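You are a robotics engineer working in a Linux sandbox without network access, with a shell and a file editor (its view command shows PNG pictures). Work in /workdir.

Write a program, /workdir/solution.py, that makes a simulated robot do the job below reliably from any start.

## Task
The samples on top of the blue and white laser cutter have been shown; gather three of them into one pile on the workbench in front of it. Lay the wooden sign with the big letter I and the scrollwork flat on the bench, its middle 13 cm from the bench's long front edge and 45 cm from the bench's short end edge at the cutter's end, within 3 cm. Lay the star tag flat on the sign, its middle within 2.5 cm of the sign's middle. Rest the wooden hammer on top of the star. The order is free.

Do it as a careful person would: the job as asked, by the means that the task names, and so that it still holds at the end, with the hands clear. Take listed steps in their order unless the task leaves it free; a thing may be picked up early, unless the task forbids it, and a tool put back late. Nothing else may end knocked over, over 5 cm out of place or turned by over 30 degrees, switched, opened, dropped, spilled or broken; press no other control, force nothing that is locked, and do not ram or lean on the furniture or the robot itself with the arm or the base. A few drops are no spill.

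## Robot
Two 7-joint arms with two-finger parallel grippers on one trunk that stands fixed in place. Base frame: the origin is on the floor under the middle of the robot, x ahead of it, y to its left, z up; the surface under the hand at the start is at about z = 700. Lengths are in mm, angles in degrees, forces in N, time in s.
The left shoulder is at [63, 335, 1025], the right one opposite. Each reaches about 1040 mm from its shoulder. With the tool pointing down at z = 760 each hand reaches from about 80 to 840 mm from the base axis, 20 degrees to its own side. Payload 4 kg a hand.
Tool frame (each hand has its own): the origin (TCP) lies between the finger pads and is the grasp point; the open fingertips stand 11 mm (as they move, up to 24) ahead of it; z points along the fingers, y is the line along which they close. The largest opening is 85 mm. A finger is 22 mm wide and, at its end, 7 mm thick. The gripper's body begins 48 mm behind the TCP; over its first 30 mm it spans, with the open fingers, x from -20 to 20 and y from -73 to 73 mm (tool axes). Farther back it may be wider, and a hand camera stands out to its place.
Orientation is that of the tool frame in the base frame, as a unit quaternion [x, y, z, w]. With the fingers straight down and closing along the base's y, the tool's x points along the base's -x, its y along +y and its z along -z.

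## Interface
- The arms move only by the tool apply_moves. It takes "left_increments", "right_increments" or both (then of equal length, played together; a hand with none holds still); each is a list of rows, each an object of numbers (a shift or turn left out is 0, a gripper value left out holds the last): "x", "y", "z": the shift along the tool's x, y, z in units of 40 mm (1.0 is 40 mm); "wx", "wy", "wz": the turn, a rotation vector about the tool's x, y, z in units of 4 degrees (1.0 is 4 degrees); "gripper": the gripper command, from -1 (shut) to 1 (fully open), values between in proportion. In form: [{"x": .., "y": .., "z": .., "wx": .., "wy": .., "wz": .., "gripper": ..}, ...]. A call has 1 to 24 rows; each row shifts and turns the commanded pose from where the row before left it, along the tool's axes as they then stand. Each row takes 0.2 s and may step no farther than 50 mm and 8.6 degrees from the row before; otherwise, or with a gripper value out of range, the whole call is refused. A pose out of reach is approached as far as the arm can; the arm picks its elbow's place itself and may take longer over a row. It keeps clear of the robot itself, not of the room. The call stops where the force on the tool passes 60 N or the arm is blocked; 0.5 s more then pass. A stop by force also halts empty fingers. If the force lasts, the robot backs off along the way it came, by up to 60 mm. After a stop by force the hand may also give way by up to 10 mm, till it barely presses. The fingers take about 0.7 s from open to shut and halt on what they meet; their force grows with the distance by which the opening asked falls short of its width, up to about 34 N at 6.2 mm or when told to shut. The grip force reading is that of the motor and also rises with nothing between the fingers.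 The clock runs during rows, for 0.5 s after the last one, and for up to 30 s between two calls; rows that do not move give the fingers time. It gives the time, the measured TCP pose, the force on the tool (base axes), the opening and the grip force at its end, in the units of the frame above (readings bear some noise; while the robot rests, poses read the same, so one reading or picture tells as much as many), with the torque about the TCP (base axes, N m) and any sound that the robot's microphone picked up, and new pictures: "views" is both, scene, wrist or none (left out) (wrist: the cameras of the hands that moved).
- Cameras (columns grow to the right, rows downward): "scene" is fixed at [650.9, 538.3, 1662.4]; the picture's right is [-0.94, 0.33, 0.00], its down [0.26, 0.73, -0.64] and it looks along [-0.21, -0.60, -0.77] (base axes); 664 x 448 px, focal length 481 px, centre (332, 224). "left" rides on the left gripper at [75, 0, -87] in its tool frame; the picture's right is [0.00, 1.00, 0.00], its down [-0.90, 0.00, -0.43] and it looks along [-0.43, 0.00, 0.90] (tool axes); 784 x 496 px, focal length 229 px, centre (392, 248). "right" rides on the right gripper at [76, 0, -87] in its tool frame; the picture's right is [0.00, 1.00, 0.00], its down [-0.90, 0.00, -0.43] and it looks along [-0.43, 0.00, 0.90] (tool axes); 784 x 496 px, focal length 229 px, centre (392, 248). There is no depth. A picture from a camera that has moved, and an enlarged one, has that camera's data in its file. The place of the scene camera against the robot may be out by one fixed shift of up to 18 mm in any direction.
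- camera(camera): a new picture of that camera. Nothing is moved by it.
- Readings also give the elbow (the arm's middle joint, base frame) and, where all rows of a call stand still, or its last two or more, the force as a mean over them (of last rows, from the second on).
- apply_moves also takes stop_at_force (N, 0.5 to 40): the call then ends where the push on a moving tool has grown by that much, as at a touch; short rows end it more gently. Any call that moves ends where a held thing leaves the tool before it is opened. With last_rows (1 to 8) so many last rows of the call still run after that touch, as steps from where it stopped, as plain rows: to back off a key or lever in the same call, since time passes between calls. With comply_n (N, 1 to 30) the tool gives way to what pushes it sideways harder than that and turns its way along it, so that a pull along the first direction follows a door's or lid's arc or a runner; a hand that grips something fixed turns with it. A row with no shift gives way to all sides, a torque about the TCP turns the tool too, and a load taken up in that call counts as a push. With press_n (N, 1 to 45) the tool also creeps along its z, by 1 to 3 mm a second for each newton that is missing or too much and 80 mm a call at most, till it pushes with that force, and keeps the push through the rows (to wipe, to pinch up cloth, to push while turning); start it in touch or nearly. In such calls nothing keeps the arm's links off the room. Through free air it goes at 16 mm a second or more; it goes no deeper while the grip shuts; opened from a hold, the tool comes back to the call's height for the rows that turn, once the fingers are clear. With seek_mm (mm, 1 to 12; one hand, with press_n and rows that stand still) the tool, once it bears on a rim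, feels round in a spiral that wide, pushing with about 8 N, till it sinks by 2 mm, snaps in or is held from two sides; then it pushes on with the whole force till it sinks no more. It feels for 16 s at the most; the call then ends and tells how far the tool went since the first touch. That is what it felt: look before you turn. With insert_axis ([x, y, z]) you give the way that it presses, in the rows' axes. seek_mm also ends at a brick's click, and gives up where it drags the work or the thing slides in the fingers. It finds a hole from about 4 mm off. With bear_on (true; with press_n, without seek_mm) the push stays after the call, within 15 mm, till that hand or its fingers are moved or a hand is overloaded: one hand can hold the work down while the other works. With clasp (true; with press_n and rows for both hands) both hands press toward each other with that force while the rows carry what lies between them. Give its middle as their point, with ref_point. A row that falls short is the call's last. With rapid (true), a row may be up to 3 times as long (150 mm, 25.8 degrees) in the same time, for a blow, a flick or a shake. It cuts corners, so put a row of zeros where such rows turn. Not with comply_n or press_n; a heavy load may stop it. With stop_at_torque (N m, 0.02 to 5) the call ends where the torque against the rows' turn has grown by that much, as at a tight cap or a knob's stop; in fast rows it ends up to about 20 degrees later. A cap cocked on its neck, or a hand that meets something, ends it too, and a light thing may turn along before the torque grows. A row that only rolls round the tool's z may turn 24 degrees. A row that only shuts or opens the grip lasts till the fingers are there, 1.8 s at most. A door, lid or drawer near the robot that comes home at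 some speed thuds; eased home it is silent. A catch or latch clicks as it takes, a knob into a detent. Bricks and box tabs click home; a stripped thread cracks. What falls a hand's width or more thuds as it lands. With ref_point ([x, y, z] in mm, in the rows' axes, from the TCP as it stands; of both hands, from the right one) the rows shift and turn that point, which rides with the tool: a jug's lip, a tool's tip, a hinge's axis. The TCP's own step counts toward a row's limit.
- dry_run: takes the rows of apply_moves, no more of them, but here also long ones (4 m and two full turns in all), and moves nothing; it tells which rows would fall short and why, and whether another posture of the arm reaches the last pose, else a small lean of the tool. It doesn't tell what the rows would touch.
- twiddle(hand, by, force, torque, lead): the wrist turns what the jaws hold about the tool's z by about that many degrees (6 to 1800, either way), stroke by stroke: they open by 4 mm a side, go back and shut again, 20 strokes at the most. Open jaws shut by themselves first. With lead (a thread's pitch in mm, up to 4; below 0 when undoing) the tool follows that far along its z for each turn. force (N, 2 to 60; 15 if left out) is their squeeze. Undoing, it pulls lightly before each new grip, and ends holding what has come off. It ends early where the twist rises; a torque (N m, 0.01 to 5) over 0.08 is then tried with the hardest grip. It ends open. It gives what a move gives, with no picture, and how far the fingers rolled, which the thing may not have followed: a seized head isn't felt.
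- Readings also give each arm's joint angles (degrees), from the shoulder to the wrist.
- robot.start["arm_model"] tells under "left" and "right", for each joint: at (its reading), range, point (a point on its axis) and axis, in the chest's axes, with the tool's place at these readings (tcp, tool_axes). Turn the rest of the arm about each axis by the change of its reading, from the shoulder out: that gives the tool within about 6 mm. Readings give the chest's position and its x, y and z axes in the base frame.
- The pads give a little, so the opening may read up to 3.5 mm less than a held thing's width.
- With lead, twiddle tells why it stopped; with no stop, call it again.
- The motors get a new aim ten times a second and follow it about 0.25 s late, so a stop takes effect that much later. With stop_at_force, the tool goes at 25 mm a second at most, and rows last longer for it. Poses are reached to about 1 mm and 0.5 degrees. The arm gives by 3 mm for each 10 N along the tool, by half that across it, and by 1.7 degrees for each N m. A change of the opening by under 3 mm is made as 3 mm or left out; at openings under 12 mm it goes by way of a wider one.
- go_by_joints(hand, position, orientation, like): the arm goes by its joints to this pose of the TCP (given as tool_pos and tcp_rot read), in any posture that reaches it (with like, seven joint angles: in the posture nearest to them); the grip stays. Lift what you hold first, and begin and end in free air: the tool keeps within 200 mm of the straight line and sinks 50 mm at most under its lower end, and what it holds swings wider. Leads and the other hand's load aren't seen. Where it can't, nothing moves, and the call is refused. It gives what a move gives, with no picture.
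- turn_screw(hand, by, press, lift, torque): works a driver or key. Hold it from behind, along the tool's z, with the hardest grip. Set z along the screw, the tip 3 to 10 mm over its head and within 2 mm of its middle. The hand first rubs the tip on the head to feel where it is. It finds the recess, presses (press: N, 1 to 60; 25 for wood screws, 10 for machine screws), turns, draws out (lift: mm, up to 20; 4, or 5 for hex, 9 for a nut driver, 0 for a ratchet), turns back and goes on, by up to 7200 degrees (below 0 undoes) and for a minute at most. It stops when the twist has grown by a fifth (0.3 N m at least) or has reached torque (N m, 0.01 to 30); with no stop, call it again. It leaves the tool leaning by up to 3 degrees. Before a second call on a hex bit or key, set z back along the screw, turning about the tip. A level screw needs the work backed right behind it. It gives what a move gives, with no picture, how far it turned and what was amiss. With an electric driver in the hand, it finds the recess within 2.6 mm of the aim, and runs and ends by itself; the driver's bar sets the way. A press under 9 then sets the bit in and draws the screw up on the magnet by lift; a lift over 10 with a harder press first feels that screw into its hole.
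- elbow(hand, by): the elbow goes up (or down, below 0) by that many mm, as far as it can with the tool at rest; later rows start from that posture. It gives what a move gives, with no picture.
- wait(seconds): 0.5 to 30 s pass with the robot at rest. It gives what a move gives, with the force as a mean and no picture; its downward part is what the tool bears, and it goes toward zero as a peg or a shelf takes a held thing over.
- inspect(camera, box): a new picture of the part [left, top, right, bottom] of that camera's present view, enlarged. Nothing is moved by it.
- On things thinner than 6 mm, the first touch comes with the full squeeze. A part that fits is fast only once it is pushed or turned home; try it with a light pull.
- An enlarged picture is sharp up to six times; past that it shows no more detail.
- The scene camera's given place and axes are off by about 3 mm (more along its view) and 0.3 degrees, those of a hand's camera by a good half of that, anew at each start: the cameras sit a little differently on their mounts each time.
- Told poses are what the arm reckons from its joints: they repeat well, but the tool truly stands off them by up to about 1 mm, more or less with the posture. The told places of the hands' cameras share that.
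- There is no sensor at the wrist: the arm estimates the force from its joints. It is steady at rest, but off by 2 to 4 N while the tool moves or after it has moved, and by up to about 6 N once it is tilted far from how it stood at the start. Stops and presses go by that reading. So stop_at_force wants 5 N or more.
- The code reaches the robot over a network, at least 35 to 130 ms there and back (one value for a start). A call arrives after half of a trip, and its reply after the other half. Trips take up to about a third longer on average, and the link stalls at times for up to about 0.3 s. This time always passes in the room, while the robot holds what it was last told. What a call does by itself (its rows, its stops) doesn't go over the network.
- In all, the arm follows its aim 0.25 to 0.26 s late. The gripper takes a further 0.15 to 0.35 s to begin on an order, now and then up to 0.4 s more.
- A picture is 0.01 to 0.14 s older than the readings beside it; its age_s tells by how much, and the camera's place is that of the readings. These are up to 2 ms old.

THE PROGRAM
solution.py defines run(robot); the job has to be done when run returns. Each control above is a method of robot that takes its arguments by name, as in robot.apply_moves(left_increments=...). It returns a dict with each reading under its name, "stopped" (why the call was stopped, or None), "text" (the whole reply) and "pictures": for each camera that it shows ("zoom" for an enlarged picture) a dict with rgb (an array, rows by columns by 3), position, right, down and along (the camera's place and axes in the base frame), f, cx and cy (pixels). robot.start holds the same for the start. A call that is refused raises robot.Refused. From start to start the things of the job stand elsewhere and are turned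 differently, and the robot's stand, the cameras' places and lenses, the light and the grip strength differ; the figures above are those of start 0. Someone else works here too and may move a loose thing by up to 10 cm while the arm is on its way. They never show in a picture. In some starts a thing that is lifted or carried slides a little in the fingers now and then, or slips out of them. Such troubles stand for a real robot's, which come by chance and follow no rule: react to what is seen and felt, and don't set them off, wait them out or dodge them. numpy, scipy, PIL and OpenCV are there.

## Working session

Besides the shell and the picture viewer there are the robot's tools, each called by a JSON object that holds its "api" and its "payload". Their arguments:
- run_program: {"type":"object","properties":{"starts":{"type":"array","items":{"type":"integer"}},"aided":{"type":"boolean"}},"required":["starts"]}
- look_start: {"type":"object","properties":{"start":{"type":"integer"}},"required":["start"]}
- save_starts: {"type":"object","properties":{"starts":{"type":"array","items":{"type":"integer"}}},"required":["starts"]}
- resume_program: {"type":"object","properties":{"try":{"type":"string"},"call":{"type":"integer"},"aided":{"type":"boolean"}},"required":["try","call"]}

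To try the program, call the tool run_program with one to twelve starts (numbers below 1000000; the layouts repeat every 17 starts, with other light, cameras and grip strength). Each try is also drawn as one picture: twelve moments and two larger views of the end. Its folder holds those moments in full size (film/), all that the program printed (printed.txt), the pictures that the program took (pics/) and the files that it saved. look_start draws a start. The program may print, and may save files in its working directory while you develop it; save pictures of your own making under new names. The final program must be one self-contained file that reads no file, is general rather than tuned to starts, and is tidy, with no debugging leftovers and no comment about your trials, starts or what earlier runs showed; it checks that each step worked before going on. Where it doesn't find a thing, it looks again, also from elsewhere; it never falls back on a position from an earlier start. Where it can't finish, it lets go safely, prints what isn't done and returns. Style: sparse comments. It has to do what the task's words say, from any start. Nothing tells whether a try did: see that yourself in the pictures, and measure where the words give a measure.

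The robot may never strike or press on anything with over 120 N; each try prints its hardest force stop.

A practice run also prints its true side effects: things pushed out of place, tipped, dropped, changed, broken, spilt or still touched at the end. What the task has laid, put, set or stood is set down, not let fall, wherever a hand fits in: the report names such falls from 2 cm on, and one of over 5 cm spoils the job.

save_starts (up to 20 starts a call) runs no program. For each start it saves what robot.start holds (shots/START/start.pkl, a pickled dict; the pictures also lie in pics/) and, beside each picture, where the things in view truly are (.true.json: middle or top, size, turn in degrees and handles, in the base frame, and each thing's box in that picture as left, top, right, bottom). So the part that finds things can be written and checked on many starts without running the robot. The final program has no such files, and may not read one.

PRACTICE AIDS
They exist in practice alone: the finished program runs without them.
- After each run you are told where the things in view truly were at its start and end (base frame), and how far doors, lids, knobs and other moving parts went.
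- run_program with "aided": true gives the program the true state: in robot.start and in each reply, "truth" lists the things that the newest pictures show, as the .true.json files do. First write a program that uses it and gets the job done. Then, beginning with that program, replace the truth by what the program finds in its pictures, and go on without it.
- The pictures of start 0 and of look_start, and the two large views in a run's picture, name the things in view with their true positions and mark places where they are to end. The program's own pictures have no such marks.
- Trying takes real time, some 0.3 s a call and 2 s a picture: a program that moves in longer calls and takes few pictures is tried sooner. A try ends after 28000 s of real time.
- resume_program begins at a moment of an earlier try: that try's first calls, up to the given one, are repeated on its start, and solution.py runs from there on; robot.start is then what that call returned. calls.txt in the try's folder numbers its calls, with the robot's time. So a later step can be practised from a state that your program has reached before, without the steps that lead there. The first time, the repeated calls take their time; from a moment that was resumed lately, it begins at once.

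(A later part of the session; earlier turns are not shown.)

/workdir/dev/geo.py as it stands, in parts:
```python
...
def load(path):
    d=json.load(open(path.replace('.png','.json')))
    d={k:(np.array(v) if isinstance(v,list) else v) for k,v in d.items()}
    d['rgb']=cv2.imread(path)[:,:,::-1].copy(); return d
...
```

```bash
cd /workdir; cat dev/see.py
```

```text
"""Pile the monogram sign, the star tag and the wooden hammer on the bench before the laser cutter.

Lengths are in mm and angles in degrees, in the robot's base frame.
"""
from dataclasses import dataclass, replace

import cv2
import numpy as np
from scipy import fft
from scipy.spatial.transform import Rotation

FROM_FRONT_EDGE, FROM_END_EDGE = 130.0, 450.0
NOMINAL_BENCH_Z = 700.0
CUTTER_HEIGHT = 250.0
UP = np.array([0.0, 0.0, 1.0])


class Unfinished(Exception):
    """The job cannot be carried on."""


def heading(angle):
    return np.array([np.cos(np.radians(angle)), np.sin(np.radians(angle)), 0.0])


def azimuth(vector):
    return np.degrees(np.arctan2(vector[1], vector[0]))


def about_z(angle):
    return np.column_stack([heading(angle), heading(angle + 90), UP])


def wrap(angle, period=360):
    return (angle + period / 2) % period - period / 2


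def apart(a, b):
    return float(np.hypot(a[0] - b[0], a[1] - b[1]))


def at_height(point, z):
    return np.array([point[0], point[1], z])


# ---------------------------------------------------------------- shapes

class Shape:
    """The top face of a flat thing: points on its rim with their normals, and points inside it."""

    SCALE, HALF = 4, 125

    def __init__(self, name, thickness, polygons, strokes=(), period=360, two_faced=True):
        self.name, self.thickness, self.period = name, thickness, period
        self.faces = (1, -1) if two_faced else (1,)
        mask = np.zeros((2 * self.HALF * self.SCALE,) * 2, np.uint8)
        for polygon in polygons:
            cv2.fillPoly(mask, [self.cells(np.reshape(polygon, (-1, 2)))], 1)
        for width, *line in strokes:
            cv2.polylines(mask, [self.cells(np.reshape(line, (-1, 2)))], False, 1,
                          round(width * self.SCALE) - 1)
        contours = cv2.findContours(mask, cv2.RETR_LIST, cv2.CHAIN_APPROX_NONE)[0]
        rim = np.vstack([c[::2 * self.SCALE, 0] for c in contours if len(c) > 10 * self.SCALE])
        slope_v, slope_u = np.gradient(cv2.GaussianBlur(mask.astype(np.float32), (0, 0), 2.5))
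        normals = -np.dstack([slope_u, slope_v])[rim[:, 1], rim[:, 0]]
        normals /= np.linalg.norm(normals, axis=1, keepdims=True) + 1e-9
        core = np.argwhere(cv2.distanceTransform(mask, cv2.DIST_L2, 3) > 4 * self.SCALE)[::97, ::-1]
        self.rim, self.core = (np.pad(p / self.SCALE - self.HALF, ((0, 0), (0, 1))) for p in (rim, core))
        self.normals = np.pad(normals, ((0, 0), (0, 1)))
        self.gap = cv2.distanceTransform(1 - mask, cv2.DIST_L2, 3) / self.SCALE
        self.radius = np.linalg.norm(self.rim, axis=1).max()

    def cells(self, points):
        return np.round((points + self.HALF) * self.SCALE).astype(np.int32)

    def gap_to(self, points):
        cells = np.clip(self.cells(points[..., :2]), 0, len(self.gap) - 1)
        return self.gap[cells[..., 1], cells[..., 0]]


def make_sign():
    """Origin in the sign's middle, the first axis toward the top of the I."""
    half_stem = [(6, 10.5), (57, 10.5), (63, 11), (68, 14), (71.5, 20.5), (73.3, 32.5), (77, 32.5)]
    top = [(u, 1 + v) for u, v in half_stem] + [(u, 1 - v) for u, v in half_stem[::-1]]
    foot = [(min(-u, -30), v) for u, v in top]
    bars = [[(u - 1.7, -100.5), (u + 1.7, -100.5), (u + 1.7, 100.5), (u - 1.7, 100.5)] for u in (4.1, -29.8)]
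    letters = [
        (3.2, 2, 83.5, -28, 83.5), (2.4, -28, 74, 2, 71), (3, 2, 71, -27, 59), (2.3, -27, 59, 2, 46.5),
        (3.2, 2, 46.5, -28, 44.5), (2.3, -28, 35, 2, 23.5), (3.2, 2, 23.5, -28, 12), (2, -16, 30, -16, 16.5),
        (2.8, 1, -10, -2, -3, -8, 1, -13, 2, -18, 1, -24, -3, -27, -10), (2.6, -14, -23.3, -26, -23.3),
        (3.2, 2, -33.5, -28, -33.5), (2.2, 2, -42.8, -28, -42.8), (3.2, 2, -43, -27, -66),
        (2.2, 2, -66.3, -28, -66.3), (3.2, 2, -75.3, -28, -75.3), (2.2, -11.7, -76, -11.7, -88)]
    scrolls = [
        (1.7, 7, -31, 14, -24, 23.5, -21, 34.5, -21.5, 43.5, -27, 47.5, -35, 49.5, -44, 47.5, -55,
         41, -65, 31.5, -72, 21.5, -74, 12.5, -71),
        (2.3, 46, -33.5, 26.5, -48, 17.5, -57, 12, -69, 6, -80.5),
        (2.2, 26, -48, 25.5, -40, 21.5, -34, 15.5, -32.5, 10.5, -35, 9.5, -40),
        (2.8, 35, -62.5, 28.5, -60, 21.5, -60, 15.5, -63),
        (1.4, 13.5, -69, 23.5, -66.5, 31.5, -69, 35, -76, 32.5, -82.5, 26.5, -85.5, 21, -83.5),
        (1.4, 7, -86.5, 12.5, -83.5, 18.5, -84.5, 21, -89.5),
        (1.8, 39, 11.5, 41.5, 18.5, 42.5, 25, 39.5, 34, 32.5, 41, 22.5, 45, 13.5, 44, 6, 38),
        (2.6, 21.5, 11.5, 24.5, 23.5, 33.5, 40, 39, 53, 40.5, 64, 38.5, 73, 32.5, 79.5, 24.5, 83,
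         14.5, 82, 8, 75),
        (1.5, 23.5, 24, 20.5, 30, 13.5, 33, 7.5, 30),
        (2.3, 21.5, 77.5, 13.5, 73, 11.5, 65, 15.5, 58.5), (6, 17, 58, 24, 57.5),
        (8.2, 14.3, -41.8, 14.3, -41.8), (8.4, 14.6, -91.6, 14.6, -91.6), (4.8, 24.5, -78, 24.5, -78),
        (7.6, 11.4, 24.7, 11.4, 24.7), (7.6, 27.2, 68.5, 27.2, 68.5), (6.4, 12.9, 92.6, 12.9, 92.6)]
    mirrored = [(width, *(np.reshape(line, (-1, 2)) * (-1, 1) - (25.5, 0)).ravel())
                for width, *line in scrolls]
    return Shape("sign", 3, [top, foot, *bars], letters + scrolls + mirrored)


SIGN = make_sign()
STAR = Shape("star", 3, [[heading(36 * k)[:2] * (41.8 if k % 2 else 81.0) for k in range(10)]],
             period=72, two_faced=False)
HAMMER = Shape("hammer", 16, [
    [(66, -11.5), (-85, -11.5), (-91.5, -9), (-95, -3), (-95, 3), (-91.5, 9), (-85, 11.5), (66, 11.5)],
    [(71, 40.5), (78, 42.3), (86, 43), (93, 41.5), (93, 22), (95.7, 9), (96, 1), (93.3, -9), (87.3, -26),
     (80.7, -49.5), (74.5, -50.5), (70.5, -29), (67.5, -15), (65, -6), (65, 6), (67, 19)]])
PILE = (SIGN, STAR, HAMMER)


@dataclass
class Sighting:
    """Where a thing's top face is; its axes are left-handed if it lies upside down."""
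    shape: Shape
    middle: np.ndarray
    axes: np.ndarray
    quality: float = 0.0

    @property
    def yaw(self):
        return azimuth(self.axes[:, 0])

    @property
    def base(self):
        return self.middle[2] - self.shape.thickness

    def place_of(self, local):
        return self.middle + np.asarray(local) @ self.axes.T

    def gap_to(self, points):
        return self.shape.gap_to((points - self.middle) @ self.axes)


# ---------------------------------------------------------------- pictures

# Half of the open gripper's outline in its own camera's picture, in pixels from the centre.
GRIPPER_OUTLINE = np.array([(0, 144), (58, 144), (86, 160), (96, 137), (88, 102), (68, 72), (68, 22),
                            (108, 22), (146, 72), (156, 90), (228, 100), (400, 242), (400, 260), (0, 260)])


class View:
    """A hand camera's picture, taken with open jaws."""

    def __init__(self, picture, mount_error=(0, 0, 0)):
        self.rgb = np.asarray(picture["rgb"], np.float32)
        self.axes = np.column_stack([picture[key] for key in ("right", "down", "along")])
        self.eye = np.asarray(picture["position"], float) + self.axes @ mount_error
        self.f, self.centre = picture["f"], np.array([picture["cx"], picture["cy"]]) - 0.5
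        self.clear = np.ones(self.rgb.shape[:2], np.float32)
        for side in (1, -1):
            outline = GRIPPER_OUTLINE * (side, 1) * self.f / 229 + self.centre
            cv2.fillPoly(self.clear, [outline.astype(np.int32)], 0)

    def project(self, points):
        local = (points - self.eye) @ self.axes
        return self.centre + self.f * local[..., :2] / np.maximum(local[..., 2:], 1)

    def sample(self, image, points):
        pixels = self.project(points).astype(np.float32)
        values = cv2.remap(image, pixels.reshape(len(pixels), -1, 2), None, cv2.INTER_LINEAR)
        return values.reshape(points.shape[:-1] + image.shape[2:])

    def colours(self, points):
        return self.sample(self.rgb, points)

    def shows(self, points):
        return self.sample(self.clear, points) > 0.99


def plane_grid(low, high, z, step):
    x, y = np.meshgrid(np.arange(low[0], high[0], step), np.arange(low[1], high[1], step), indexing="ij")
    return np.dstack([x, y, np.full(x.shape, float(z))])


def edge_field(view, grid, step):
    """Edge directions on a plane, as complex numbers of twice the angle and of size up to one."""
    image = cv2.GaussianBlur(np.log(view.colours(grid) + 40), (0, 0), 0.7)
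    along_x, along_y = np.gradient(image, step, axis=(0, 1))
    slope = along_x + 1j * along_y
    square, power = (slope ** 2).sum(2), (np.abs(slope) ** 2).sum(2)
    shown = cv2.erode(view.shows(grid).astype(np.uint8), np.ones((5, 5), np.uint8))
    field = square / (power + 0.06 ** 2) * shown
    return cv2.GaussianBlur(field.real, (0, 0), 1.5 / step) + 1j * cv2.GaussianBlur(field.imag, (0, 0), 1.5 / step)


def rough_matches(view, shape, centre, z, reach, count=4):
    """The likeliest poses of a shape on the plane z, within reach of centre."""
    step = 2.0
    span = np.broadcast_to(reach, 2) + shape.radius
    grid = plane_grid(centre[:2] - span, centre[:2] + span, z, step)
    size = [fft.next_fast_len(n) for n in grid.shape[:2]]
    spectrum = fft.fft2(edge_field(view, grid, step).astype(np.complex64), size)
    border = int(shape.radius / step)
    inner = np.s_[border:grid.shape[0] - border, border:grid.shape[1] - border]
    peaks = []
    for face in shape.faces:
        for yaw in range(0, shape.period, 3):
            axes = about_z(yaw) * (1, face, 1)
            cells = np.round(shape.rim @ axes.T / step).astype(int)
            kernel = np.zeros(size, np.complex64)
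            np.add.at(kernel, (cells[:, 0], cells[:, 1]), (shape.normals @ axes.T @ (1, 1j, 0)) ** 2)
            score = fft.ifft2(spectrum * fft.fft2(kernel).conj()).real[inner] / len(cells)
            best = np.unravel_index(score.argmax(), score.shape)
            peaks.append(Sighting(shape, grid[inner][best], axes, float(score[best])))
    distinct = []
    for peak in sorted(peaks, key=lambda p: -p.quality):
        if len(distinct) < count and all(
                np.abs(peak.place_of((50, 50, 0)) - other.place_of((50, 50, 0))).max() > 12 for other in distinct):
            distinct.append(peak)
    return distinct


def fit_rim(view, rim, normals, tangents, colour, slack, ranges):
    """Move a rim onto the edges where its colour ends.

    slack is how far it may be off: three shifts, three turns about its middle and an even swelling.
    Gives these seven and the share of the rim that then lies on an edge.
    """
    pivot, slack = rim.mean(0), np.asarray(slack, float)

    def moved(x, offsets=0.0):
        points = rim + normals * (x[6] + offsets)
        return pivot + x[:3] + (points - pivot) @ Rotation.from_rotvec(x[3:6], degrees=True).as_matrix().T

    pixel = np.median((rim - view.eye) @ view.axes[:, 2]) / view.f
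    across = (view.project(rim + tangents) - view.project(rim))[:, ::-1] * (1, -1)
    across *= pixel / np.linalg.norm(across, axis=1, keepdims=True)
    x = np.zeros(7)
    for reach in ranges:
        offsets = np.linspace(-reach, reach, 25)
        inside, outside = (
            np.linalg.norm(view.colours(moved(x, (offsets + side)[:, None, None])) - colour, axis=2)
            for side in (-0.8 * pixel, 0.8 * pixel))
        rise = outside - inside - 0.2 * inside
        best = (rise * (1 - 0.3 * (offsets[:, None] / reach) ** 2)).argmax(0)
        on_edge = (rise.max(0) > 0.05 * np.linalg.norm(colour)) & (best > 0) & (best < len(offsets) - 1)
        edge = view.project(moved(x, offsets[best, None]))

        def misses(x):
            return ((view.project(moved(x)) - edge) * across).sum(1)

        for _ in range(3):
            miss = misses(x)
            jacobian = np.column_stack([(misses(x + 0.01 * d) - miss) / 0.01 for d in np.diag(slack)])
            weight = on_edge / (1 + (3 * miss / reach) ** 2) ** 2 * 60 / len(rim)
            weighted = jacobian.T * weight
            x = x - slack * np.linalg.solve(weighted @ jacobian + np.eye(7), weighted @ miss + x / slack)
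    return x, float(np.mean(on_edge & (np.abs(misses(x)) < 0.35 + 0.4 * pixel)))


def refine(view, guess, covers=()):
    """Fit a rough pose to the picture, leaving out what the fingers and the covering things hide."""
    shape = guess.shape

    def in_sight(points):
        shown = view.shows(points)
        for cover in covers:
            shown &= cover.gap_to(points) > 3 + 0.6 * cover.shape.thickness
        return shown

    rim, core = guess.place_of(shape.rim), guess.place_of(shape.core)
    shown, core = in_sight(rim), core[in_sight(core)]
    if shown.mean() < 0.25 or len(core) < 5:
        return replace(guess, quality=0.0)
    rim, normals = rim[shown], shape.normals[shown] @ guess.axes.T
    colour = np.median(view.colours(core), axis=0)
    x, quality = fit_rim(view, rim, normals, np.cross(UP, normals), colour,
                         (10, 10, 1.5, 1, 1, 5, 1), (4, 3, 2, 2, 2))
    turn = Rotation.from_rotvec(x[3:6], degrees=True).as_matrix()
    middle = rim.mean(0) + x[:3] + turn @ (guess.middle - rim.mean(0))
    wooden = colour[0] > 0.9 * colour[1] and colour[2] < 0.85 * colour[0]
    return Sighting(shape, middle, turn @ guess.axes, quality * wooden * min(1.0, 0.6 + shown.mean()))


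def detect(view, shape, centre, level, reach, covers=()):
    """The best fit of a thing that lies on the given level near centre."""
    guesses = rough_matches(view, shape, np.asarray(centre), level + shape.thickness, reach)
    return max((refine(view, guess, covers) for guess in guesses), key=lambda seen: seen.quality)


def mount_error(picture, tcp, axes):
    """How far a hand camera sits off its given place, in its own axes, judged by the open fingertips."""
    view = View(picture)
    tip = [(x, 42.6, 11.0, 0, 0, 1, 1, 0, 0) for x in np.linspace(-7, 7, 15)]
    flank = [(-11.0, 42.6, z, -1, 0, 0, 0, 0, 1) for z in np.linspace(-18, 6, 20)]
    model = np.array(tip + flank).reshape(-1, 3, 3)
    model = np.vstack([model, model * (1, -1, 1)]) @ axes.T
    pads = np.array([(x, y, z) for x in (-3, 0, 3) for y in (-42.6, 42.6) for z in (-10, -5, 0)])
    colour = np.median(view.colours(tcp + pads @ axes.T), axis=0)
    fits = [fit_rim(view, tcp + model[:, 0] + view.axes[:, 0] * shift, model[:, 1], model[:, 2], colour,
                    (5, 5, 5, 0.01, 0.01, 0.01, 0.01), (8, 6, 4, 3, 2)) + (shift,) for shift in (0, -3, 3)]
    x, quality, shift = max(fits, key=lambda fit: fit[1])
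    return -(x[:3] @ view.axes + (shift, 0, 0)), quality


def surface_height(first, second, low, high, heights):
    """The height at which two views of the same flat region agree best."""
    def agreement(z):
        grid = plane_grid(low, high, z, 2.0)
        shown = first.shows(grid) & second.shows(grid)
        detail = []
        for view in (first, second):
            warmth = view.colours(grid) @ np.float32([1, 0, -1])
            detail.append((cv2.GaussianBlur(warmth, (0, 0), 1) - cv2.GaussianBlur(warmth, (0, 0), 5))[shown])
        return np.corrcoef(*detail)[0, 1]

    coarse = max(heights, key=agreement)
    return max(np.arange(coarse - 5, coarse + 5.1), key=agreement)


def fit_line(a, b):
    """Slope, offset and share of inliers of b against a."""
    pairs = np.random.default_rng(0).integers(len(a), size=(200, 2))
    pairs = pairs[np.abs(a[pairs[:, 0]] - a[pairs[:, 1]]) > 30]
    inliers = max((np.abs(np.polyval(np.polyfit(a[pair], b[pair], 1), a) - b) < 3 for pair in pairs),
                  key=np.sum, default=np.zeros(len(a), bool))
    return (*np.polyfit(a[inliers], b[inliers], 1), inliers.mean()) if inliers.any() else (0, 0, 0)


@dataclass
class Bench:
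    corner: np.ndarray
    inward: np.ndarray
    along: np.ndarray
    cutter_front: float
    cutter_sides: tuple

    def point(self, depth, length):
        return self.corner + depth * self.inward + length * self.along

    def coordinates(self, points):
        return (points - self.corner) @ self.inward, (points - self.corner) @ self.along


def measure_bench(view, z):
    """The bench's front corner at the cutter's end and the cutter's place, or None if not clearly seen."""
    step = 2.0
    grid = plane_grid(view.eye[:2] - (300, 800), view.eye[:2] + (450, 800), z, step)
    colours, shown = cv2.GaussianBlur(view.colours(grid), (0, 0), 0.8), view.shows(grid)
    red, green, blue = np.moveaxis(colours + 5, 2, 0)
    warmth = (red - blue) / (red + blue)
    painted = shown & (warmth < -0.45) & (blue > 1.2 * green) & (blue > 50)
    painted = cv2.morphologyEx(painted.astype(np.uint8), cv2.MORPH_OPEN, np.ones((7, 7), np.uint8))
    warm = shown & (warmth > 0.3) & (red > 45)
    if painted.sum() < 2000 or warm.sum() < 2000:
        return None

    def largest(mask):
        _, labels, stats, _ = cv2.connectedComponentsWithStats(mask.astype(np.uint8), connectivity=4)
        return labels == 1 + stats[1:, cv2.CC_STAT_AREA].argmax()

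    face = grid[largest(painted)]
    before = shown & (grid[..., 0] < face[:, 0].min() - 60)
    tone = np.percentile(warmth[before & warm], 60) if (before & warm).any() else 1
    wood = before & (warmth > 0.7 * tone) & (red > 45)
    wood = cv2.morphologyEx(wood.astype(np.uint8), cv2.MORPH_OPEN, np.ones((3, 3), np.uint8))
    if wood.sum() < 2000:
        return None
    wood = largest(wood)
    columns = np.flatnonzero(wood.sum(0) > 20)
    rows = np.flatnonzero(wood.sum(1) > 100)[5:]
    if len(columns) < 100 or len(rows) < 30:
        return None
    slope, offset, share = fit_line(grid[0, columns, 1], grid[wood[:, columns].argmax(0), columns, 0] - step / 2)
    corners = []
    for side in (1, -1):
        ends = (wood.shape[1] - 1 - wood[rows, ::-1].argmax(1)) if side > 0 else wood[rows].argmax(1)
        last = grid[rows, ends] + (0, side * step / 2, 0)
        beyond = last + (0, side * 25, 0)
        end_slope, end_offset, end_share = fit_line(last[:, 0], last[:, 1])
        within = view.shows(beyond).mean() > 0.7 and np.abs(beyond[:, 1] - view.eye[1]).max() < 800
        if within and min(share, end_share) > 0.6 and abs(slope + end_slope) < 0.06:
            y = (end_offset + end_slope * offset) / (1 - slope * end_slope)
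            corners.append((np.array([slope * y + offset, y, z]), side))
    if not corners:
        return None
    corner, side = min(corners, key=lambda c: apart(c[0], face.mean(0)))
    yaw = -np.degrees(np.arctan(slope))
    bench = Bench(corner, heading(yaw), heading(yaw - 90 * side), 0.0, ())
    depth, length = bench.coordinates(face)
    front = np.percentile(depth, 0.5)
    foot = length[depth < front + 25]
    return replace(bench, cutter_front=front - 10, cutter_sides=(foot.min(), foot.max()))
```

```bash
cd /workdir; cat dev/base.py; cat dev/geo.py; cat dev/t1.py; cat dev/sheet.py; ls; ls runs; ls runs/*/pics
```

```text
import numpy as np, cv2, pickle
from scipy.spatial.transform import Rotation as Rot

def tool(yaw, lean=0.0, toward=None):
    """yaw: azimuth of the tool's x (camera side). lean: fingers point toward azimuth `toward`."""
    a=np.radians(yaw)
    x=np.array([np.cos(a),np.sin(a),0]); z=np.array([0,0,-1.0]); R=np.column_stack([x,np.cross(z,x),z])
    b=np.radians(yaw if toward is None else toward)
    return Rot.from_rotvec(np.radians(lean)*np.array([np.sin(b),-np.cos(b),0])).as_matrix()@R

class Arm:
    def __init__(s,robot,side):
        s.r=robot; s.side=side; s.last=robot.start
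    @property
    def p(s): return np.array(s.last[s.side+'_tool_pos'],float)
    @property
    def R(s): return Rot.from_quat(s.last[s.side+'_tcp_rot']).as_matrix()
    def show(s,tag=''):
        l=s.last; d=s.side
        print(tag,'t',l['t'],'p',l[d+'_tool_pos'],'F',l[d+'_wrist_force'],'M',l[d+'_moment'],'w',l[d+'_gripper_width'],'g',l[d+'_grasp_force'],'q',l[d+'_joint angles'],'stop',l['stopped'])
    def rows(s,rows,**k):
        for i in range(0,len(rows),24):
            s.last=s.r.apply_moves(**{s.side+'_increments':rows[i:i+24]},**k)
            if s.last['stopped']: break
        return s.last
    def plan(s,p,R=None,step=35,turn=7,grip=None):
        p0,R0=s.p,s.R
        R=R0 if R is None else R
        rv=Rot.from_matrix(R0.T@R).as_rotvec()
        n=max(1,int(np.ceil(max(np.linalg.norm(p-p0)/step,np.degrees(np.linalg.norm(rv))/turn))))
        out=[]
        for i in range(n):
            Ri=R0@Rot.from_rotvec(rv*i/n).as_matrix()
            d=Ri.T@(np.array(p)-p0)/n/40; w=np.degrees(rv)/n/4
            row=dict(zip(('x','y','z','wx','wy','wz'),map(float,[*d,*w])))
            if grip is not None: row['gripper']=grip
            out.append(row)
        return out
    def go(s,p,R=None,step=35,turn=7,grip=None,**k):
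        return s.rows(s.plan(np.array(p,float),R,step,turn,grip),**k)
    def grip(s,w,**k):
        return s.rows([{'gripper':float(np.clip(w/42.5-1,-1,1))}],**k)

def ext(w): return np.sqrt(57**2-(w/2-5.5)**2)-32.3
def tcp_for(pt,R,w):
    "TCP that puts the lowest part of the fingertips at pt"
    x=-11*np.clip(R[2,0]*20,-1,1)
    return np.array(pt,float)-R@np.array([x,0,ext(w)])
def truth(r,name):
    return [(t['centre'],t['yaw'],t['tilt'],t['foot_top_z']) for t in r.get('truth',[]) if name in t['name']] if not isinstance(r.get('truth'),dict) else [(t['centre'],t['yaw'],t['tilt'],t['foot_top_z']) for t in r['truth']['things'] if name in t['name']]
def trial(A,name,pt,R,w0,w1,lift=30,back=0.8,shut=0):
    print('--- trial',name,pt,w0)
    p=tcp_for(pt,R,w0)
    A.go(p+[0,0,40],R,grip=w0/42.5-1); A.go(p+[0,0,8],R); A.go(p+[0,0,8],R); A.show('pre')
    A.go(p-[0,0,6],R,step=2,stop_at_force=5); A.show('touch')
    print('dz at touch',A.p-p)
    A.last=A.r.wait(seconds=0.5); A.show('wait')
    q=tcp_for(pt,R,w1); q[2]=A.p[2]+(q[2]-p[2])+back
    A.go(q,R); A.show('backed')
    A.grip(shut); A.rows([{}]*2,views='wrist'); A.show('shut'); print(truth(A.last,name))
    A.go(q+[0,0,lift],R,step=6,views='both'); A.show('lifted'); print(truth(A.last,name))
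    A.go(q+[-40,0,lift],R); A.go(q+[0,0,lift+10],R,views='wrist'); A.show('shaken'); print(truth(A.last,name))
    A.last=A.r.wait(seconds=8)
    A.go(q+[0,0,6],R,step=10,views='wrist'); A.show('low'); print(truth(A.last,name))
    A.go(q-[0,0,4],R,step=2,stop_at_force=5); A.show('down')
    A.grip(w0); A.go(q+[0,0,50],R,step=15,views='wrist'); A.show('away'); print(truth(A.last,name))

def trial2(A,name,pt,R,w0,w1,ask,back=0.0,lift=25,press=None):
    print('--- trial',name,np.round(pt,1),'lean',round(np.degrees(np.arccos(-R[2,2]))),'w0',w0,'ask',ask,'back',back,'press',press)
    def sh(t):
        l=A.last; d=A.side
        print('  ',t,np.round(A.p-q,1),'F',l[d+'_wrist_force'],'w',l[d+'_gripper_width'],'g',l[d+'_grasp_force'],(l['stopped'] or '')[15:60],truth(l,name))
    p=tcp_for(pt,R,w0); q=tcp_for(pt,R,w1)
    A.go(p+[0,0,30],R,grip=w0/42.5-1); A.go(p+[0,0,6],R); A.go(p+[0,0,6],R)
    A.go(p-[0,0,4],R,step=2,stop_at_force=5); sh('touch %.1f'%(A.p-p)[2])
    if back: A.rows([dict(zip('xyz',map(float,A.R.T@[0,0,back/40])))]); sh('backed')
    if press: A.rows([{}]*2,press_n=press); sh('pressed')
    A.grip(ask); A.rows([{}]*2,views='wrist'); sh('shut')
    A.go(q+[0,0,lift],R,step=6,views='wrist'); sh('lifted')
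    if not A.last['stopped']:
        A.go(q+[-40,0,lift],R); A.go(q+[0,0,lift+10],R); 
        A.last=A.r.wait(seconds=8)
        A.go(q+[0,0,6],R,step=10,views='wrist'); sh('low')
        A.go(q-[0,0,3],R,step=2,stop_at_force=5); sh('down')
    A.grip(w0); A.go(q+[0,0,50],R,step=15,views='wrist'); sh('away')
    return truth(A.last,name)[0]
def uv(a):
    a=np.radians(a); return np.array([np.cos(a),np.sin(a),0]),np.array([-np.sin(a),np.cos(a),0])

def pinch(A,pt,R,w0,w1,ask,pre):
    p=tcp_for(pt,R,w0); q=tcp_for(pt,R,w1)
    A.go(p+[0,0,25],R,grip=w0/42.5-1); A.go(p+[0,0,5],R)
    A.go(p-[0,0,pre],R,step=3); d=A.side
    s='dz %.1f Fz %.1f'%((A.p-p)[2],A.last[d+'_wrist_force'][2])
    A.grip(ask)
    s+=' | shut dz %.1f Fz %.1f w %.1f g %.1f'%((A.p-q)[2],A.last[d+'_wrist_force'][2],A.last[d+'_gripper_width'],A.last[d+'_grasp_force'])
    return q,s
def trial3(A,name,pt,R,w0,w1,ask,pre,t0,lift=40):
    d=A.side
    q,s=pinch(A,pt,R,w0,w1,ask,pre)
    if A.last[d+'_grasp_force']>4:
        A.go(q+[0,0,lift],R,step=8)
        A.go(q+[0,-40,lift],R); A.go(q+[0,0,lift+30],R); A.go(q+[0,0,lift],R); A.last=A.r.wait(seconds=4)
        A.rows([{}],views='wrist'); t=truth(A.last,name)
        s+=' | up w %.1f g %.1f'%(A.last[d+'_gripper_width'],A.last[d+'_grasp_force'])
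        if t: s+=' shift %s yaw %d tilt %d'%(np.round(np.array(t[0][0])-t0[0]-(A.p-q)).astype(int),t[0][1]-t0[1],t[0][2])
        A.go(q+[0,0,1],R,step=10)
    A.grip(w0); A.go(q+[0,0,70],R,step=20,views='wrist')
    t=truth(A.last,name)[0]
    s+=' | left %s %d'%(np.round(np.array(t[0])-t0[0]).astype(int),t[1]-t0[1])
    return t,s

def trial4(A,name,pt,R,w0,w1,ask,pre,t0,home,lift=45,n=3,shift=(0,0,0)):
    d=A.side
    q,s=pinch(A,pt,R,w0,w1,ask,pre)
    wg=lambda: '%.1f/%.0f'%(A.last[d+'_gripper_width'],A.last[d+'_grasp_force'])
    if A.last[d+'_grasp_force']>4:
        T0=A.last['t']; s+=' |'
        path=[(q+[0,0,1]+shift,8),(q+[0,0,lift]+shift,8)]+[(home+[0,0,lift],25),(home+[-40,0,lift],25),(home+[0,0,lift+20],25)]*n
        for p,st in path:
            A.go(p,R,step=st); s+=' '+wg()
            if A.last['stopped'] or A.last[d+'_grasp_force']<4:
                s+=' LOST t%.1f h%.0f (%s)'%(A.last['t']-T0,A.p[2]-q[2],(A.last['stopped'] or '')[28:60]); break
        else:
            A.rows([{}],views='wrist'); t=truth(A.last,name)
            if t: s+=' shift %s yaw %d tilt %d'%(np.round(np.array(t[0][0])-t0[0]-(A.p-q)).astype(int),t[0][1]-t0[1],t[0][2])
            A.go([home[0],home[1],q[2]+1],R,step=10)
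    A.grip(w0); A.go(A.p*[1,1,0]+[-30,0,q[2]+70],R,step=20,views='wrist')
    t=truth(A.last,name)[0]
    return t,s
import numpy as np, cv2, json, pickle
def load(path):
    d=json.load(open(path.replace('.png','.json')))
    d={k:(np.array(v) if isinstance(v,list) else v) for k,v in d.items()}
    d['rgb']=cv2.imread(path)[:,:,::-1].copy(); return d
def project(pic,P):
    d=np.asarray(P,float)-pic['position']; w=d@pic['along']
    return np.stack([pic['cx']+pic['f']*(d@pic['right'])/w,pic['cy']+pic['f']*(d@pic['down'])/w],-1)
def back(pic,uv,z):
    uv=np.asarray(uv,float)
    d=pic['along']+((uv[...,0:1]-pic['cx'])*pic['right']+(uv[...,1:2]-pic['cy'])*pic['down'])/pic['f']
    return pic['position']+d*((z-pic['position'][2])/d[...,2:3])
def rect(pic,c,z,half,res):
    "up = +x, left = +y"
    n=int(2*half/res); g=(np.arange(n)-(n-1)/2)*res
    X,Y=np.meshgrid(c[0]-g,c[1]-g,indexing='ij')
    uv=project(pic,np.stack([X,Y,np.full_like(X,z)],-1)).astype(np.float32)-0.5
    return cv2.remap(pic['rgb'],uv[...,0],uv[...,1],cv2.INTER_CUBIC)
def grid(im,half,res,step=10):
    im=im.copy(); n=im.shape[0]
    for v in range(-int(half//step)*step,int(half)+1,step):
        p=int(round((n-1)/2-v/res))
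        ov=im.copy(); cv2.line(ov,(p,0),(p,n),(0,255,255),1); cv2.line(ov,(0,p),(n,p),(0,255,255),1)
        im=cv2.addWeighted(im,0.75,ov,0.25,0)
        cv2.putText(im,str(v),(p-10,12),0,0.35,(0,255,0),1); cv2.putText(im,str(v),(0,p+4),0,0.35,(0,255,0),1)
    return im
def rectyaw(pic,c,z,yaw,hx,hy,res):
    a=np.radians(yaw); u=np.array([np.cos(a),np.sin(a)]); v=np.array([-np.sin(a),np.cos(a)])
    gx=(np.arange(int(2*hx/res))+0.5)*res-hx; gy=hy-(np.arange(int(2*hy/res))+0.5)*res
    X,Y=np.meshgrid(gx,gy); P=np.array(c)+X[...,None]*u+Y[...,None]*v
    uv=project(pic,np.concatenate([P,np.full_like(X,z)[...,None]],-1)).astype(np.float32)-0.5
    im=cv2.remap(pic['rgb'],uv[...,0],uv[...,1],cv2.INTER_CUBIC)
    ov=im.copy()
    for t in range(-120,121,10):
        px=int(round((t+hx)/res-0.5)); py=int(round((hy-t)/res-0.5))
        cv2.line(ov,(px,0),(px,5000),(0,255,255),1); cv2.line(ov,(0,py),(5000,py),(0,255,255),1)
    im=cv2.addWeighted(im,0.8,ov,0.2,0)
    for t in range(-120,121,10):
        px=int(round((t+hx)/res-0.5)); py=int(round((hy-t)/res-0.5))
        cv2.putText(im,str(t),(px-10,12),0,0.4,(0,255,0),1); cv2.putText(im,str(t),(0,py+4),0,0.4,(0,255,0),1)
    return im
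import sys,pickle,json,time; sys.path.insert(0,'dev')
from see import *
E_=[]
for s in range(17):
    st=pickle.load(open(f'shots/{s}/start.pkl','rb')); o=''
    T={t['name']:t for t in json.load(open(f'shots/{s}/pics/000_left.true.json'))['things']}
    b=np.array(T['bench front']['top']); tc=b+[-130,1170,0]
    for h in ('left','right'):
        R=Rotation.from_quat(st[h+'_tcp_rot']).as_matrix(); p=st['pictures'][h]
        e,q=mount_error(p,np.array(st[h+'_tool_pos']),R); E_.append([*e,q])
        B=measure_bench(View(p,e),700)
        o+=' | %s %.2f '%(np.round(e,1),q)+('None' if B is None else '%s %.1f %.0f %s'%(np.round(B.corner-tc,0)[:2],azimuth(B.along),B.cutter_front,np.round(B.cutter_sides)))
    print(s,o)
E_=np.array(E_); g=E_[:,3]>0.7; print(E_[g].mean(0),E_[g].std(0),g.sum())
import sys, cv2, numpy as np
# sheet.py out cols scale [x0,y0,x1,y1|-] files...
out,cols,sc,crop=sys.argv[1],int(sys.argv[2]),float(sys.argv[3]),sys.argv[4]
ims=[]
for f in sys.argv[5:]:
    im=cv2.imread(f)
    if crop!='-':
        x0,y0,x1,y1=map(int,crop.split(',')); im=im[y0:y1,x0:x1]
    im=cv2.resize(im,None,fx=sc,fy=sc,interpolation=cv2.INTER_AREA if sc<1 else cv2.INTER_CUBIC)
    cv2.putText(im,'/'.join(f.split('/')[-3::2])[:-4],(3,14),0,0.45,(0,255,0),1)
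    ims.append(im)
H=max(i.shape[0] for i in ims); W=max(i.shape[1] for i in ims)
ims=[cv2.copyMakeBorder(i,0,H-i.shape[0],0,W-i.shape[1],0) for i in ims]
while len(ims)%cols: ims.append(np.zeros_like(ims[0]))
cv2.imwrite(out,np.vstack([np.hstack(ims[i:i+cols]) for i in range(0,len(ims),cols)]))
dev
pics
runs
shots
solution.py
start0
view
002_start0
003_start0
004_start3
005_start3
006_start20
006_start3
007_start3
runs/002_start0/pics:
000_left.json
000_left.png
000_right.json
000_right.png
000_scene.json
000_scene.png
005_left.json
005_left.png
006_zoom.json
006_zoom.png
008_left.json
008_left.png
009_zoom.json
009_zoom.png
011_left.json
011_left.png
012_zoom.json
012_zoom.png
016_right.json
016_right.png
017_zoom.json
017_zoom.png

runs/003_start0/pics:
000_left.json
000_left.png
000_right.json
000_right.png
000_scene.json
000_scene.png
012_left.json
012_left.png
013_left.json
013_left.png
013_scene.json
013_scene.png
015_left.json
015_left.png
018_left.json
018_left.png
021_left.json
021_left.png
031_left.json
031_left.png
032_left.json
032_left.png
032_scene.json
032_scene.png
034_left.json
034_left.png
037_left.json
037_left.png
040_left.json
040_left.png
055_right.json
055_right.png
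056_right.json
056_right.png
056_scene.json
056_scene.png
058_right.json
058_right.png
061_right.json
061_right.png
064_right.json
064_right.png

runs/004_start3/pics:
000_left.json
000_left.png
000_right.json
000_right.png
000_scene.json
000_scene.png
010_left.json
010_left.png
011_left.json
011_left.png
017_left.json
017_left.png
020_left.json
020_left.png
029_left.json
029_left.png
030_left.json
030_left.png
035_left.json
035_left.png
038_left.json
038_left.png
046_left.json
046_left.png
047_left.json
047_left.png
052_left.json
052_left.png
055_left.json
055_left.png
063_left.json
063_left.png
064_left.json
064_left.png
069_left.json
069_left.png
072_left.json
072_left.png
084_right.json
084_right.png
085_right.json
085_right.png
090_right.json
090_right.png
093_right.json
093_right.png
100_right.json
100_right.png
101_right.json
101_right.png
107_right.json
107_right.png
110_right.json
110_right.png

runs/005_start3/pics:
000_left.json
000_left.png
000_right.json
000_right.png
000_scene.json
000_scene.png
017_left.json
017_left.png
035_right.json
035_right.png
037_left.json
037_left.png
050_left.json
050_left.png
053_left.json
053_left.png
060_left.json
060_left.png
068_left.json
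068_left.png
075_left.json
075_left.png
082_left.json
082_left.png
089_left.json
089_left.png
101_left.json
101_left.png
104_left.json
104_left.png
116_left.json
116_left.png
120_left.json
120_left.png
131_left.json
131_left.png
135_left.json
135_left.png
146_left.json
146_left.png
149_left.json
149_left.png
161_left.json
161_left.png
164_left.json
164_left.png
175_left.json
175_left.png
178_left.json
178_left.png

runs/006_start20/pics:
000_left.json
000_left.png
000_right.json
000_right.png
000_scene.json
000_scene.png
022_left.json
022_left.png
025_left.json
025_left.png
044_left.json
044_left.png
048_left.json
048_left.png
067_left.json
067_left.png
071_left.json
071_left.png
090_left.json
090_left.png
094_left.json
094_left.png
113_left.json
113_left.png
116_left.json
116_left.png
136_left.json
136_left.png
139_left.json
139_left.png
157_left.json
157_left.png
161_left.json
161_left.png
182_right.json
182_right.png
185_right.json
185_right.png
203_right.json
203_right.png
206_right.json
206_right.png
224_right.json
224_right.png
227_right.json
227_right.png
245_right.json
245_right.png
248_right.json
248_right.png
265_right.json
265_right.png
269_right.json
269_right.png
286_right.json
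286_right.png
289_right.json
289_right.png

runs/006_start3/pics:
000_left.json
000_left.png
000_right.json
000_right.png
000_scene.json
000_scene.png
021_left.json
021_left.png
025_left.json
025_left.png
044_left.json
044_left.png
048_left.json
048_left.png
067_left.json
067_left.png
071_left.json
071_left.png
090_left.json
090_left.png
094_left.json
094_left.png
107_left.json
107_left.png
127_left.json
127_left.png
130_left.json
130_left.png
149_left.json
149_left.png
152_left.json
152_left.png
165_right.json
165_right.png
183_right.json
183_right.png
186_right.json
186_right.png
204_right.json
204_right.png
207_right.json
207_right.png
224_right.json
224_right.png
228_right.json
228_right.png
245_right.json
245_right.png
248_right.json
248_right.png
266_right.json
266_right.png
269_right.json
269_right.png

runs/007_start3/pics:
000_left.json
000_left.png
000_right.json
000_right.png
000_scene.json
000_scene.png
001_zoom.json
001_zoom.png
002_zoom.json
002_zoom.png
008_zoom.json
008_zoom.png
012_left.json
012_left.png
013_zoom.json
013_zoom.png
```

View /workdir/start0/pics/000_scene.png

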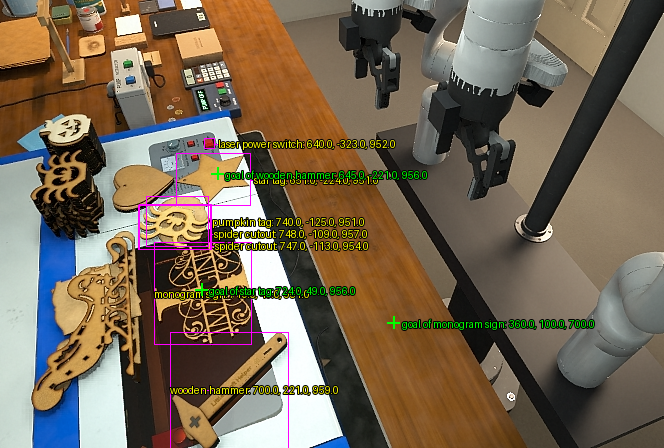

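```bash
cd /workdir; python3 dev/sheet.py view/a.png 2 0.9 - runs/002_start0/pics/005_left.png runs/002_start0/pics/008_left.png runs/002_start0/pics/011_left.png runs/002_start0/pics/016_right.png runs/007_start3/pics/012_left.png runs/005_start3/pics/075_left.png; for f in runs/002_start0/pics/005_left runs/002_start0/pics/008_left runs/002_start0/pics/011_left runs/002_start0/pics/016_right runs/007_start3/pics/012_left runs/005_start3/pics/075_left; do cat $f.json; echo; done; python3 - <<'E'
import json
d=json.load(open('/workdir/shots/0/pics/000_scene.true.json'))
for t in d['things']: print(t)
E
```

```text
{"position": [679.2, 47.6, 1233.8], "right": [-0.0067, -1.0, -0.0004], "down": [-1.0, 0.0067, -0.0049], "along": [0.0049, 0.0004, -1.0], "f": 228.7, "cx": 392.0, "cy": 248.0, "age_s": 0.052}
{"position": [719.7, 50.3, 1132.0], "right": [0.002, -1.0, -0.0021], "down": [-1.0, -0.002, -0.0013], "along": [0.0013, 0.0021, -1.0], "f": 228.7, "cx": 392.0, "cy": 248.0, "age_s": 0.03}
{"position": [670.5, 222.1, 1200.5], "right": [0.0013, -1.0, -0.0], "down": [-1.0, -0.0013, -0.0011], "along": [0.0011, 0.0, -1.0], "f": 228.7, "cx": 392.0, "cy": 248.0, "age_s": 0.042}
{"position": [630.9, -224.7, 1172.1], "right": [-0.0012, -1.0, 0.0002], "down": [-1.0, 0.0012, -0.0017], "along": [0.0017, -0.0003, -1.0], "f": 228.7, "cx": 392.0, "cy": 248.0, "age_s": 0.051}
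{"position": [690.8, 303.2, 1244.5], "right": [0.2571, -0.9664, -0.0036], "down": [-0.9063, -0.2423, 0.3463], "along": [-0.3356, -0.0858, -0.9381], "f": 228.7, "cx": 392.0, "cy": 248.0, "age_s": 0.018}
{"position": [321.8, 134.8, 868.6], "right": [-0.994, -0.1087, 0.0132], "down": [-0.1094, 0.9909, -0.079], "along": [-0.0046, -0.0799, -0.9967], "f": 228.7, "cx": 392.0, "cy": 248.0, "age_s": 0.037}
{'name': 'monogram sign', 'centre': [719.0, 49.0, 951.0], 'size': [201.0, 155.0, 3.0], 'yaw': -90.0, 'tilt': 0, 'foot_top_z': [950.0, 953.0], 'box': [154, 242, 251, 344]}
{'name': 'bench front', 'top': [360.0, -620.0, 700.0], 'size': [2240.0, 240.0], 'yaw': -90.0}
{'name': 'star tag', 'centre': [651.0, -224.0, 951.0], 'size': [153.0, 150.0, 3.0], 'yaw': -90.0, 'tilt': 0, 'foot_top_z': [950.0, 953.0], 'box': [176, 153, 250, 205]}
{'name': 'wooden hammer', 'centre': [700.0, 221.0, 959.0], 'size': [191.0, 99.0, 18.0], 'yaw': 29.0, 'tilt': 0, 'foot_top_z': [950.0, 968.0], 'box': [170, 332, 288, 448]}
{'name': 'laser power switch', 'centre': [640.0, -323.0, 952.0], 'handles': [[640.0, -316.0, 955.0], [640.0, -329.0, 958.0]], 'moves': 'turns', 'axis': [-1.0, 0.0, 0.0], 'pivot': [640.0, -323.0, 951.0], 'now': 11.0, 'shut_open': [-11.0, 11.0], 'box': [204, 138, 214, 148]}
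{'name': 'beam ready key', 'centre': [677.0, -289.0, 954.0], 'handles': [[677.0, -289.0, 957.0]], 'moves': 'slides', 'axis': [0.0, 0.0, -1.0], 'now': -0.0, 'shut_open': [0.0, 3.0]}
{'name': 'pumpkin tag', 'centre': [740.0, -125.0, 951.0], 'size': [123.0, 118.0, 3.0], 'yaw': -90.0, 'tilt': 0, 'foot_top_z': [950.0, 953.0], 'box': [146, 196, 208, 246]}
{'name': 'spider cutout', 'centre': [748.0, -109.0, 957.0], 'size': [131.0, 90.0, 3.0], 'yaw': -36.0, 'tilt': 0, 'foot_top_z': [956.0, 959.0], 'box': [138, 205, 210, 249]}
{'name': 'spider cutout', 'centre': [747.0, -113.0, 954.0], 'size': [131.0, 90.0, 3.0], 'yaw': -38.0, 'tilt': 0, 'foot_top_z': [953.0, 956.0], 'box': [139, 204, 211, 249]}
```

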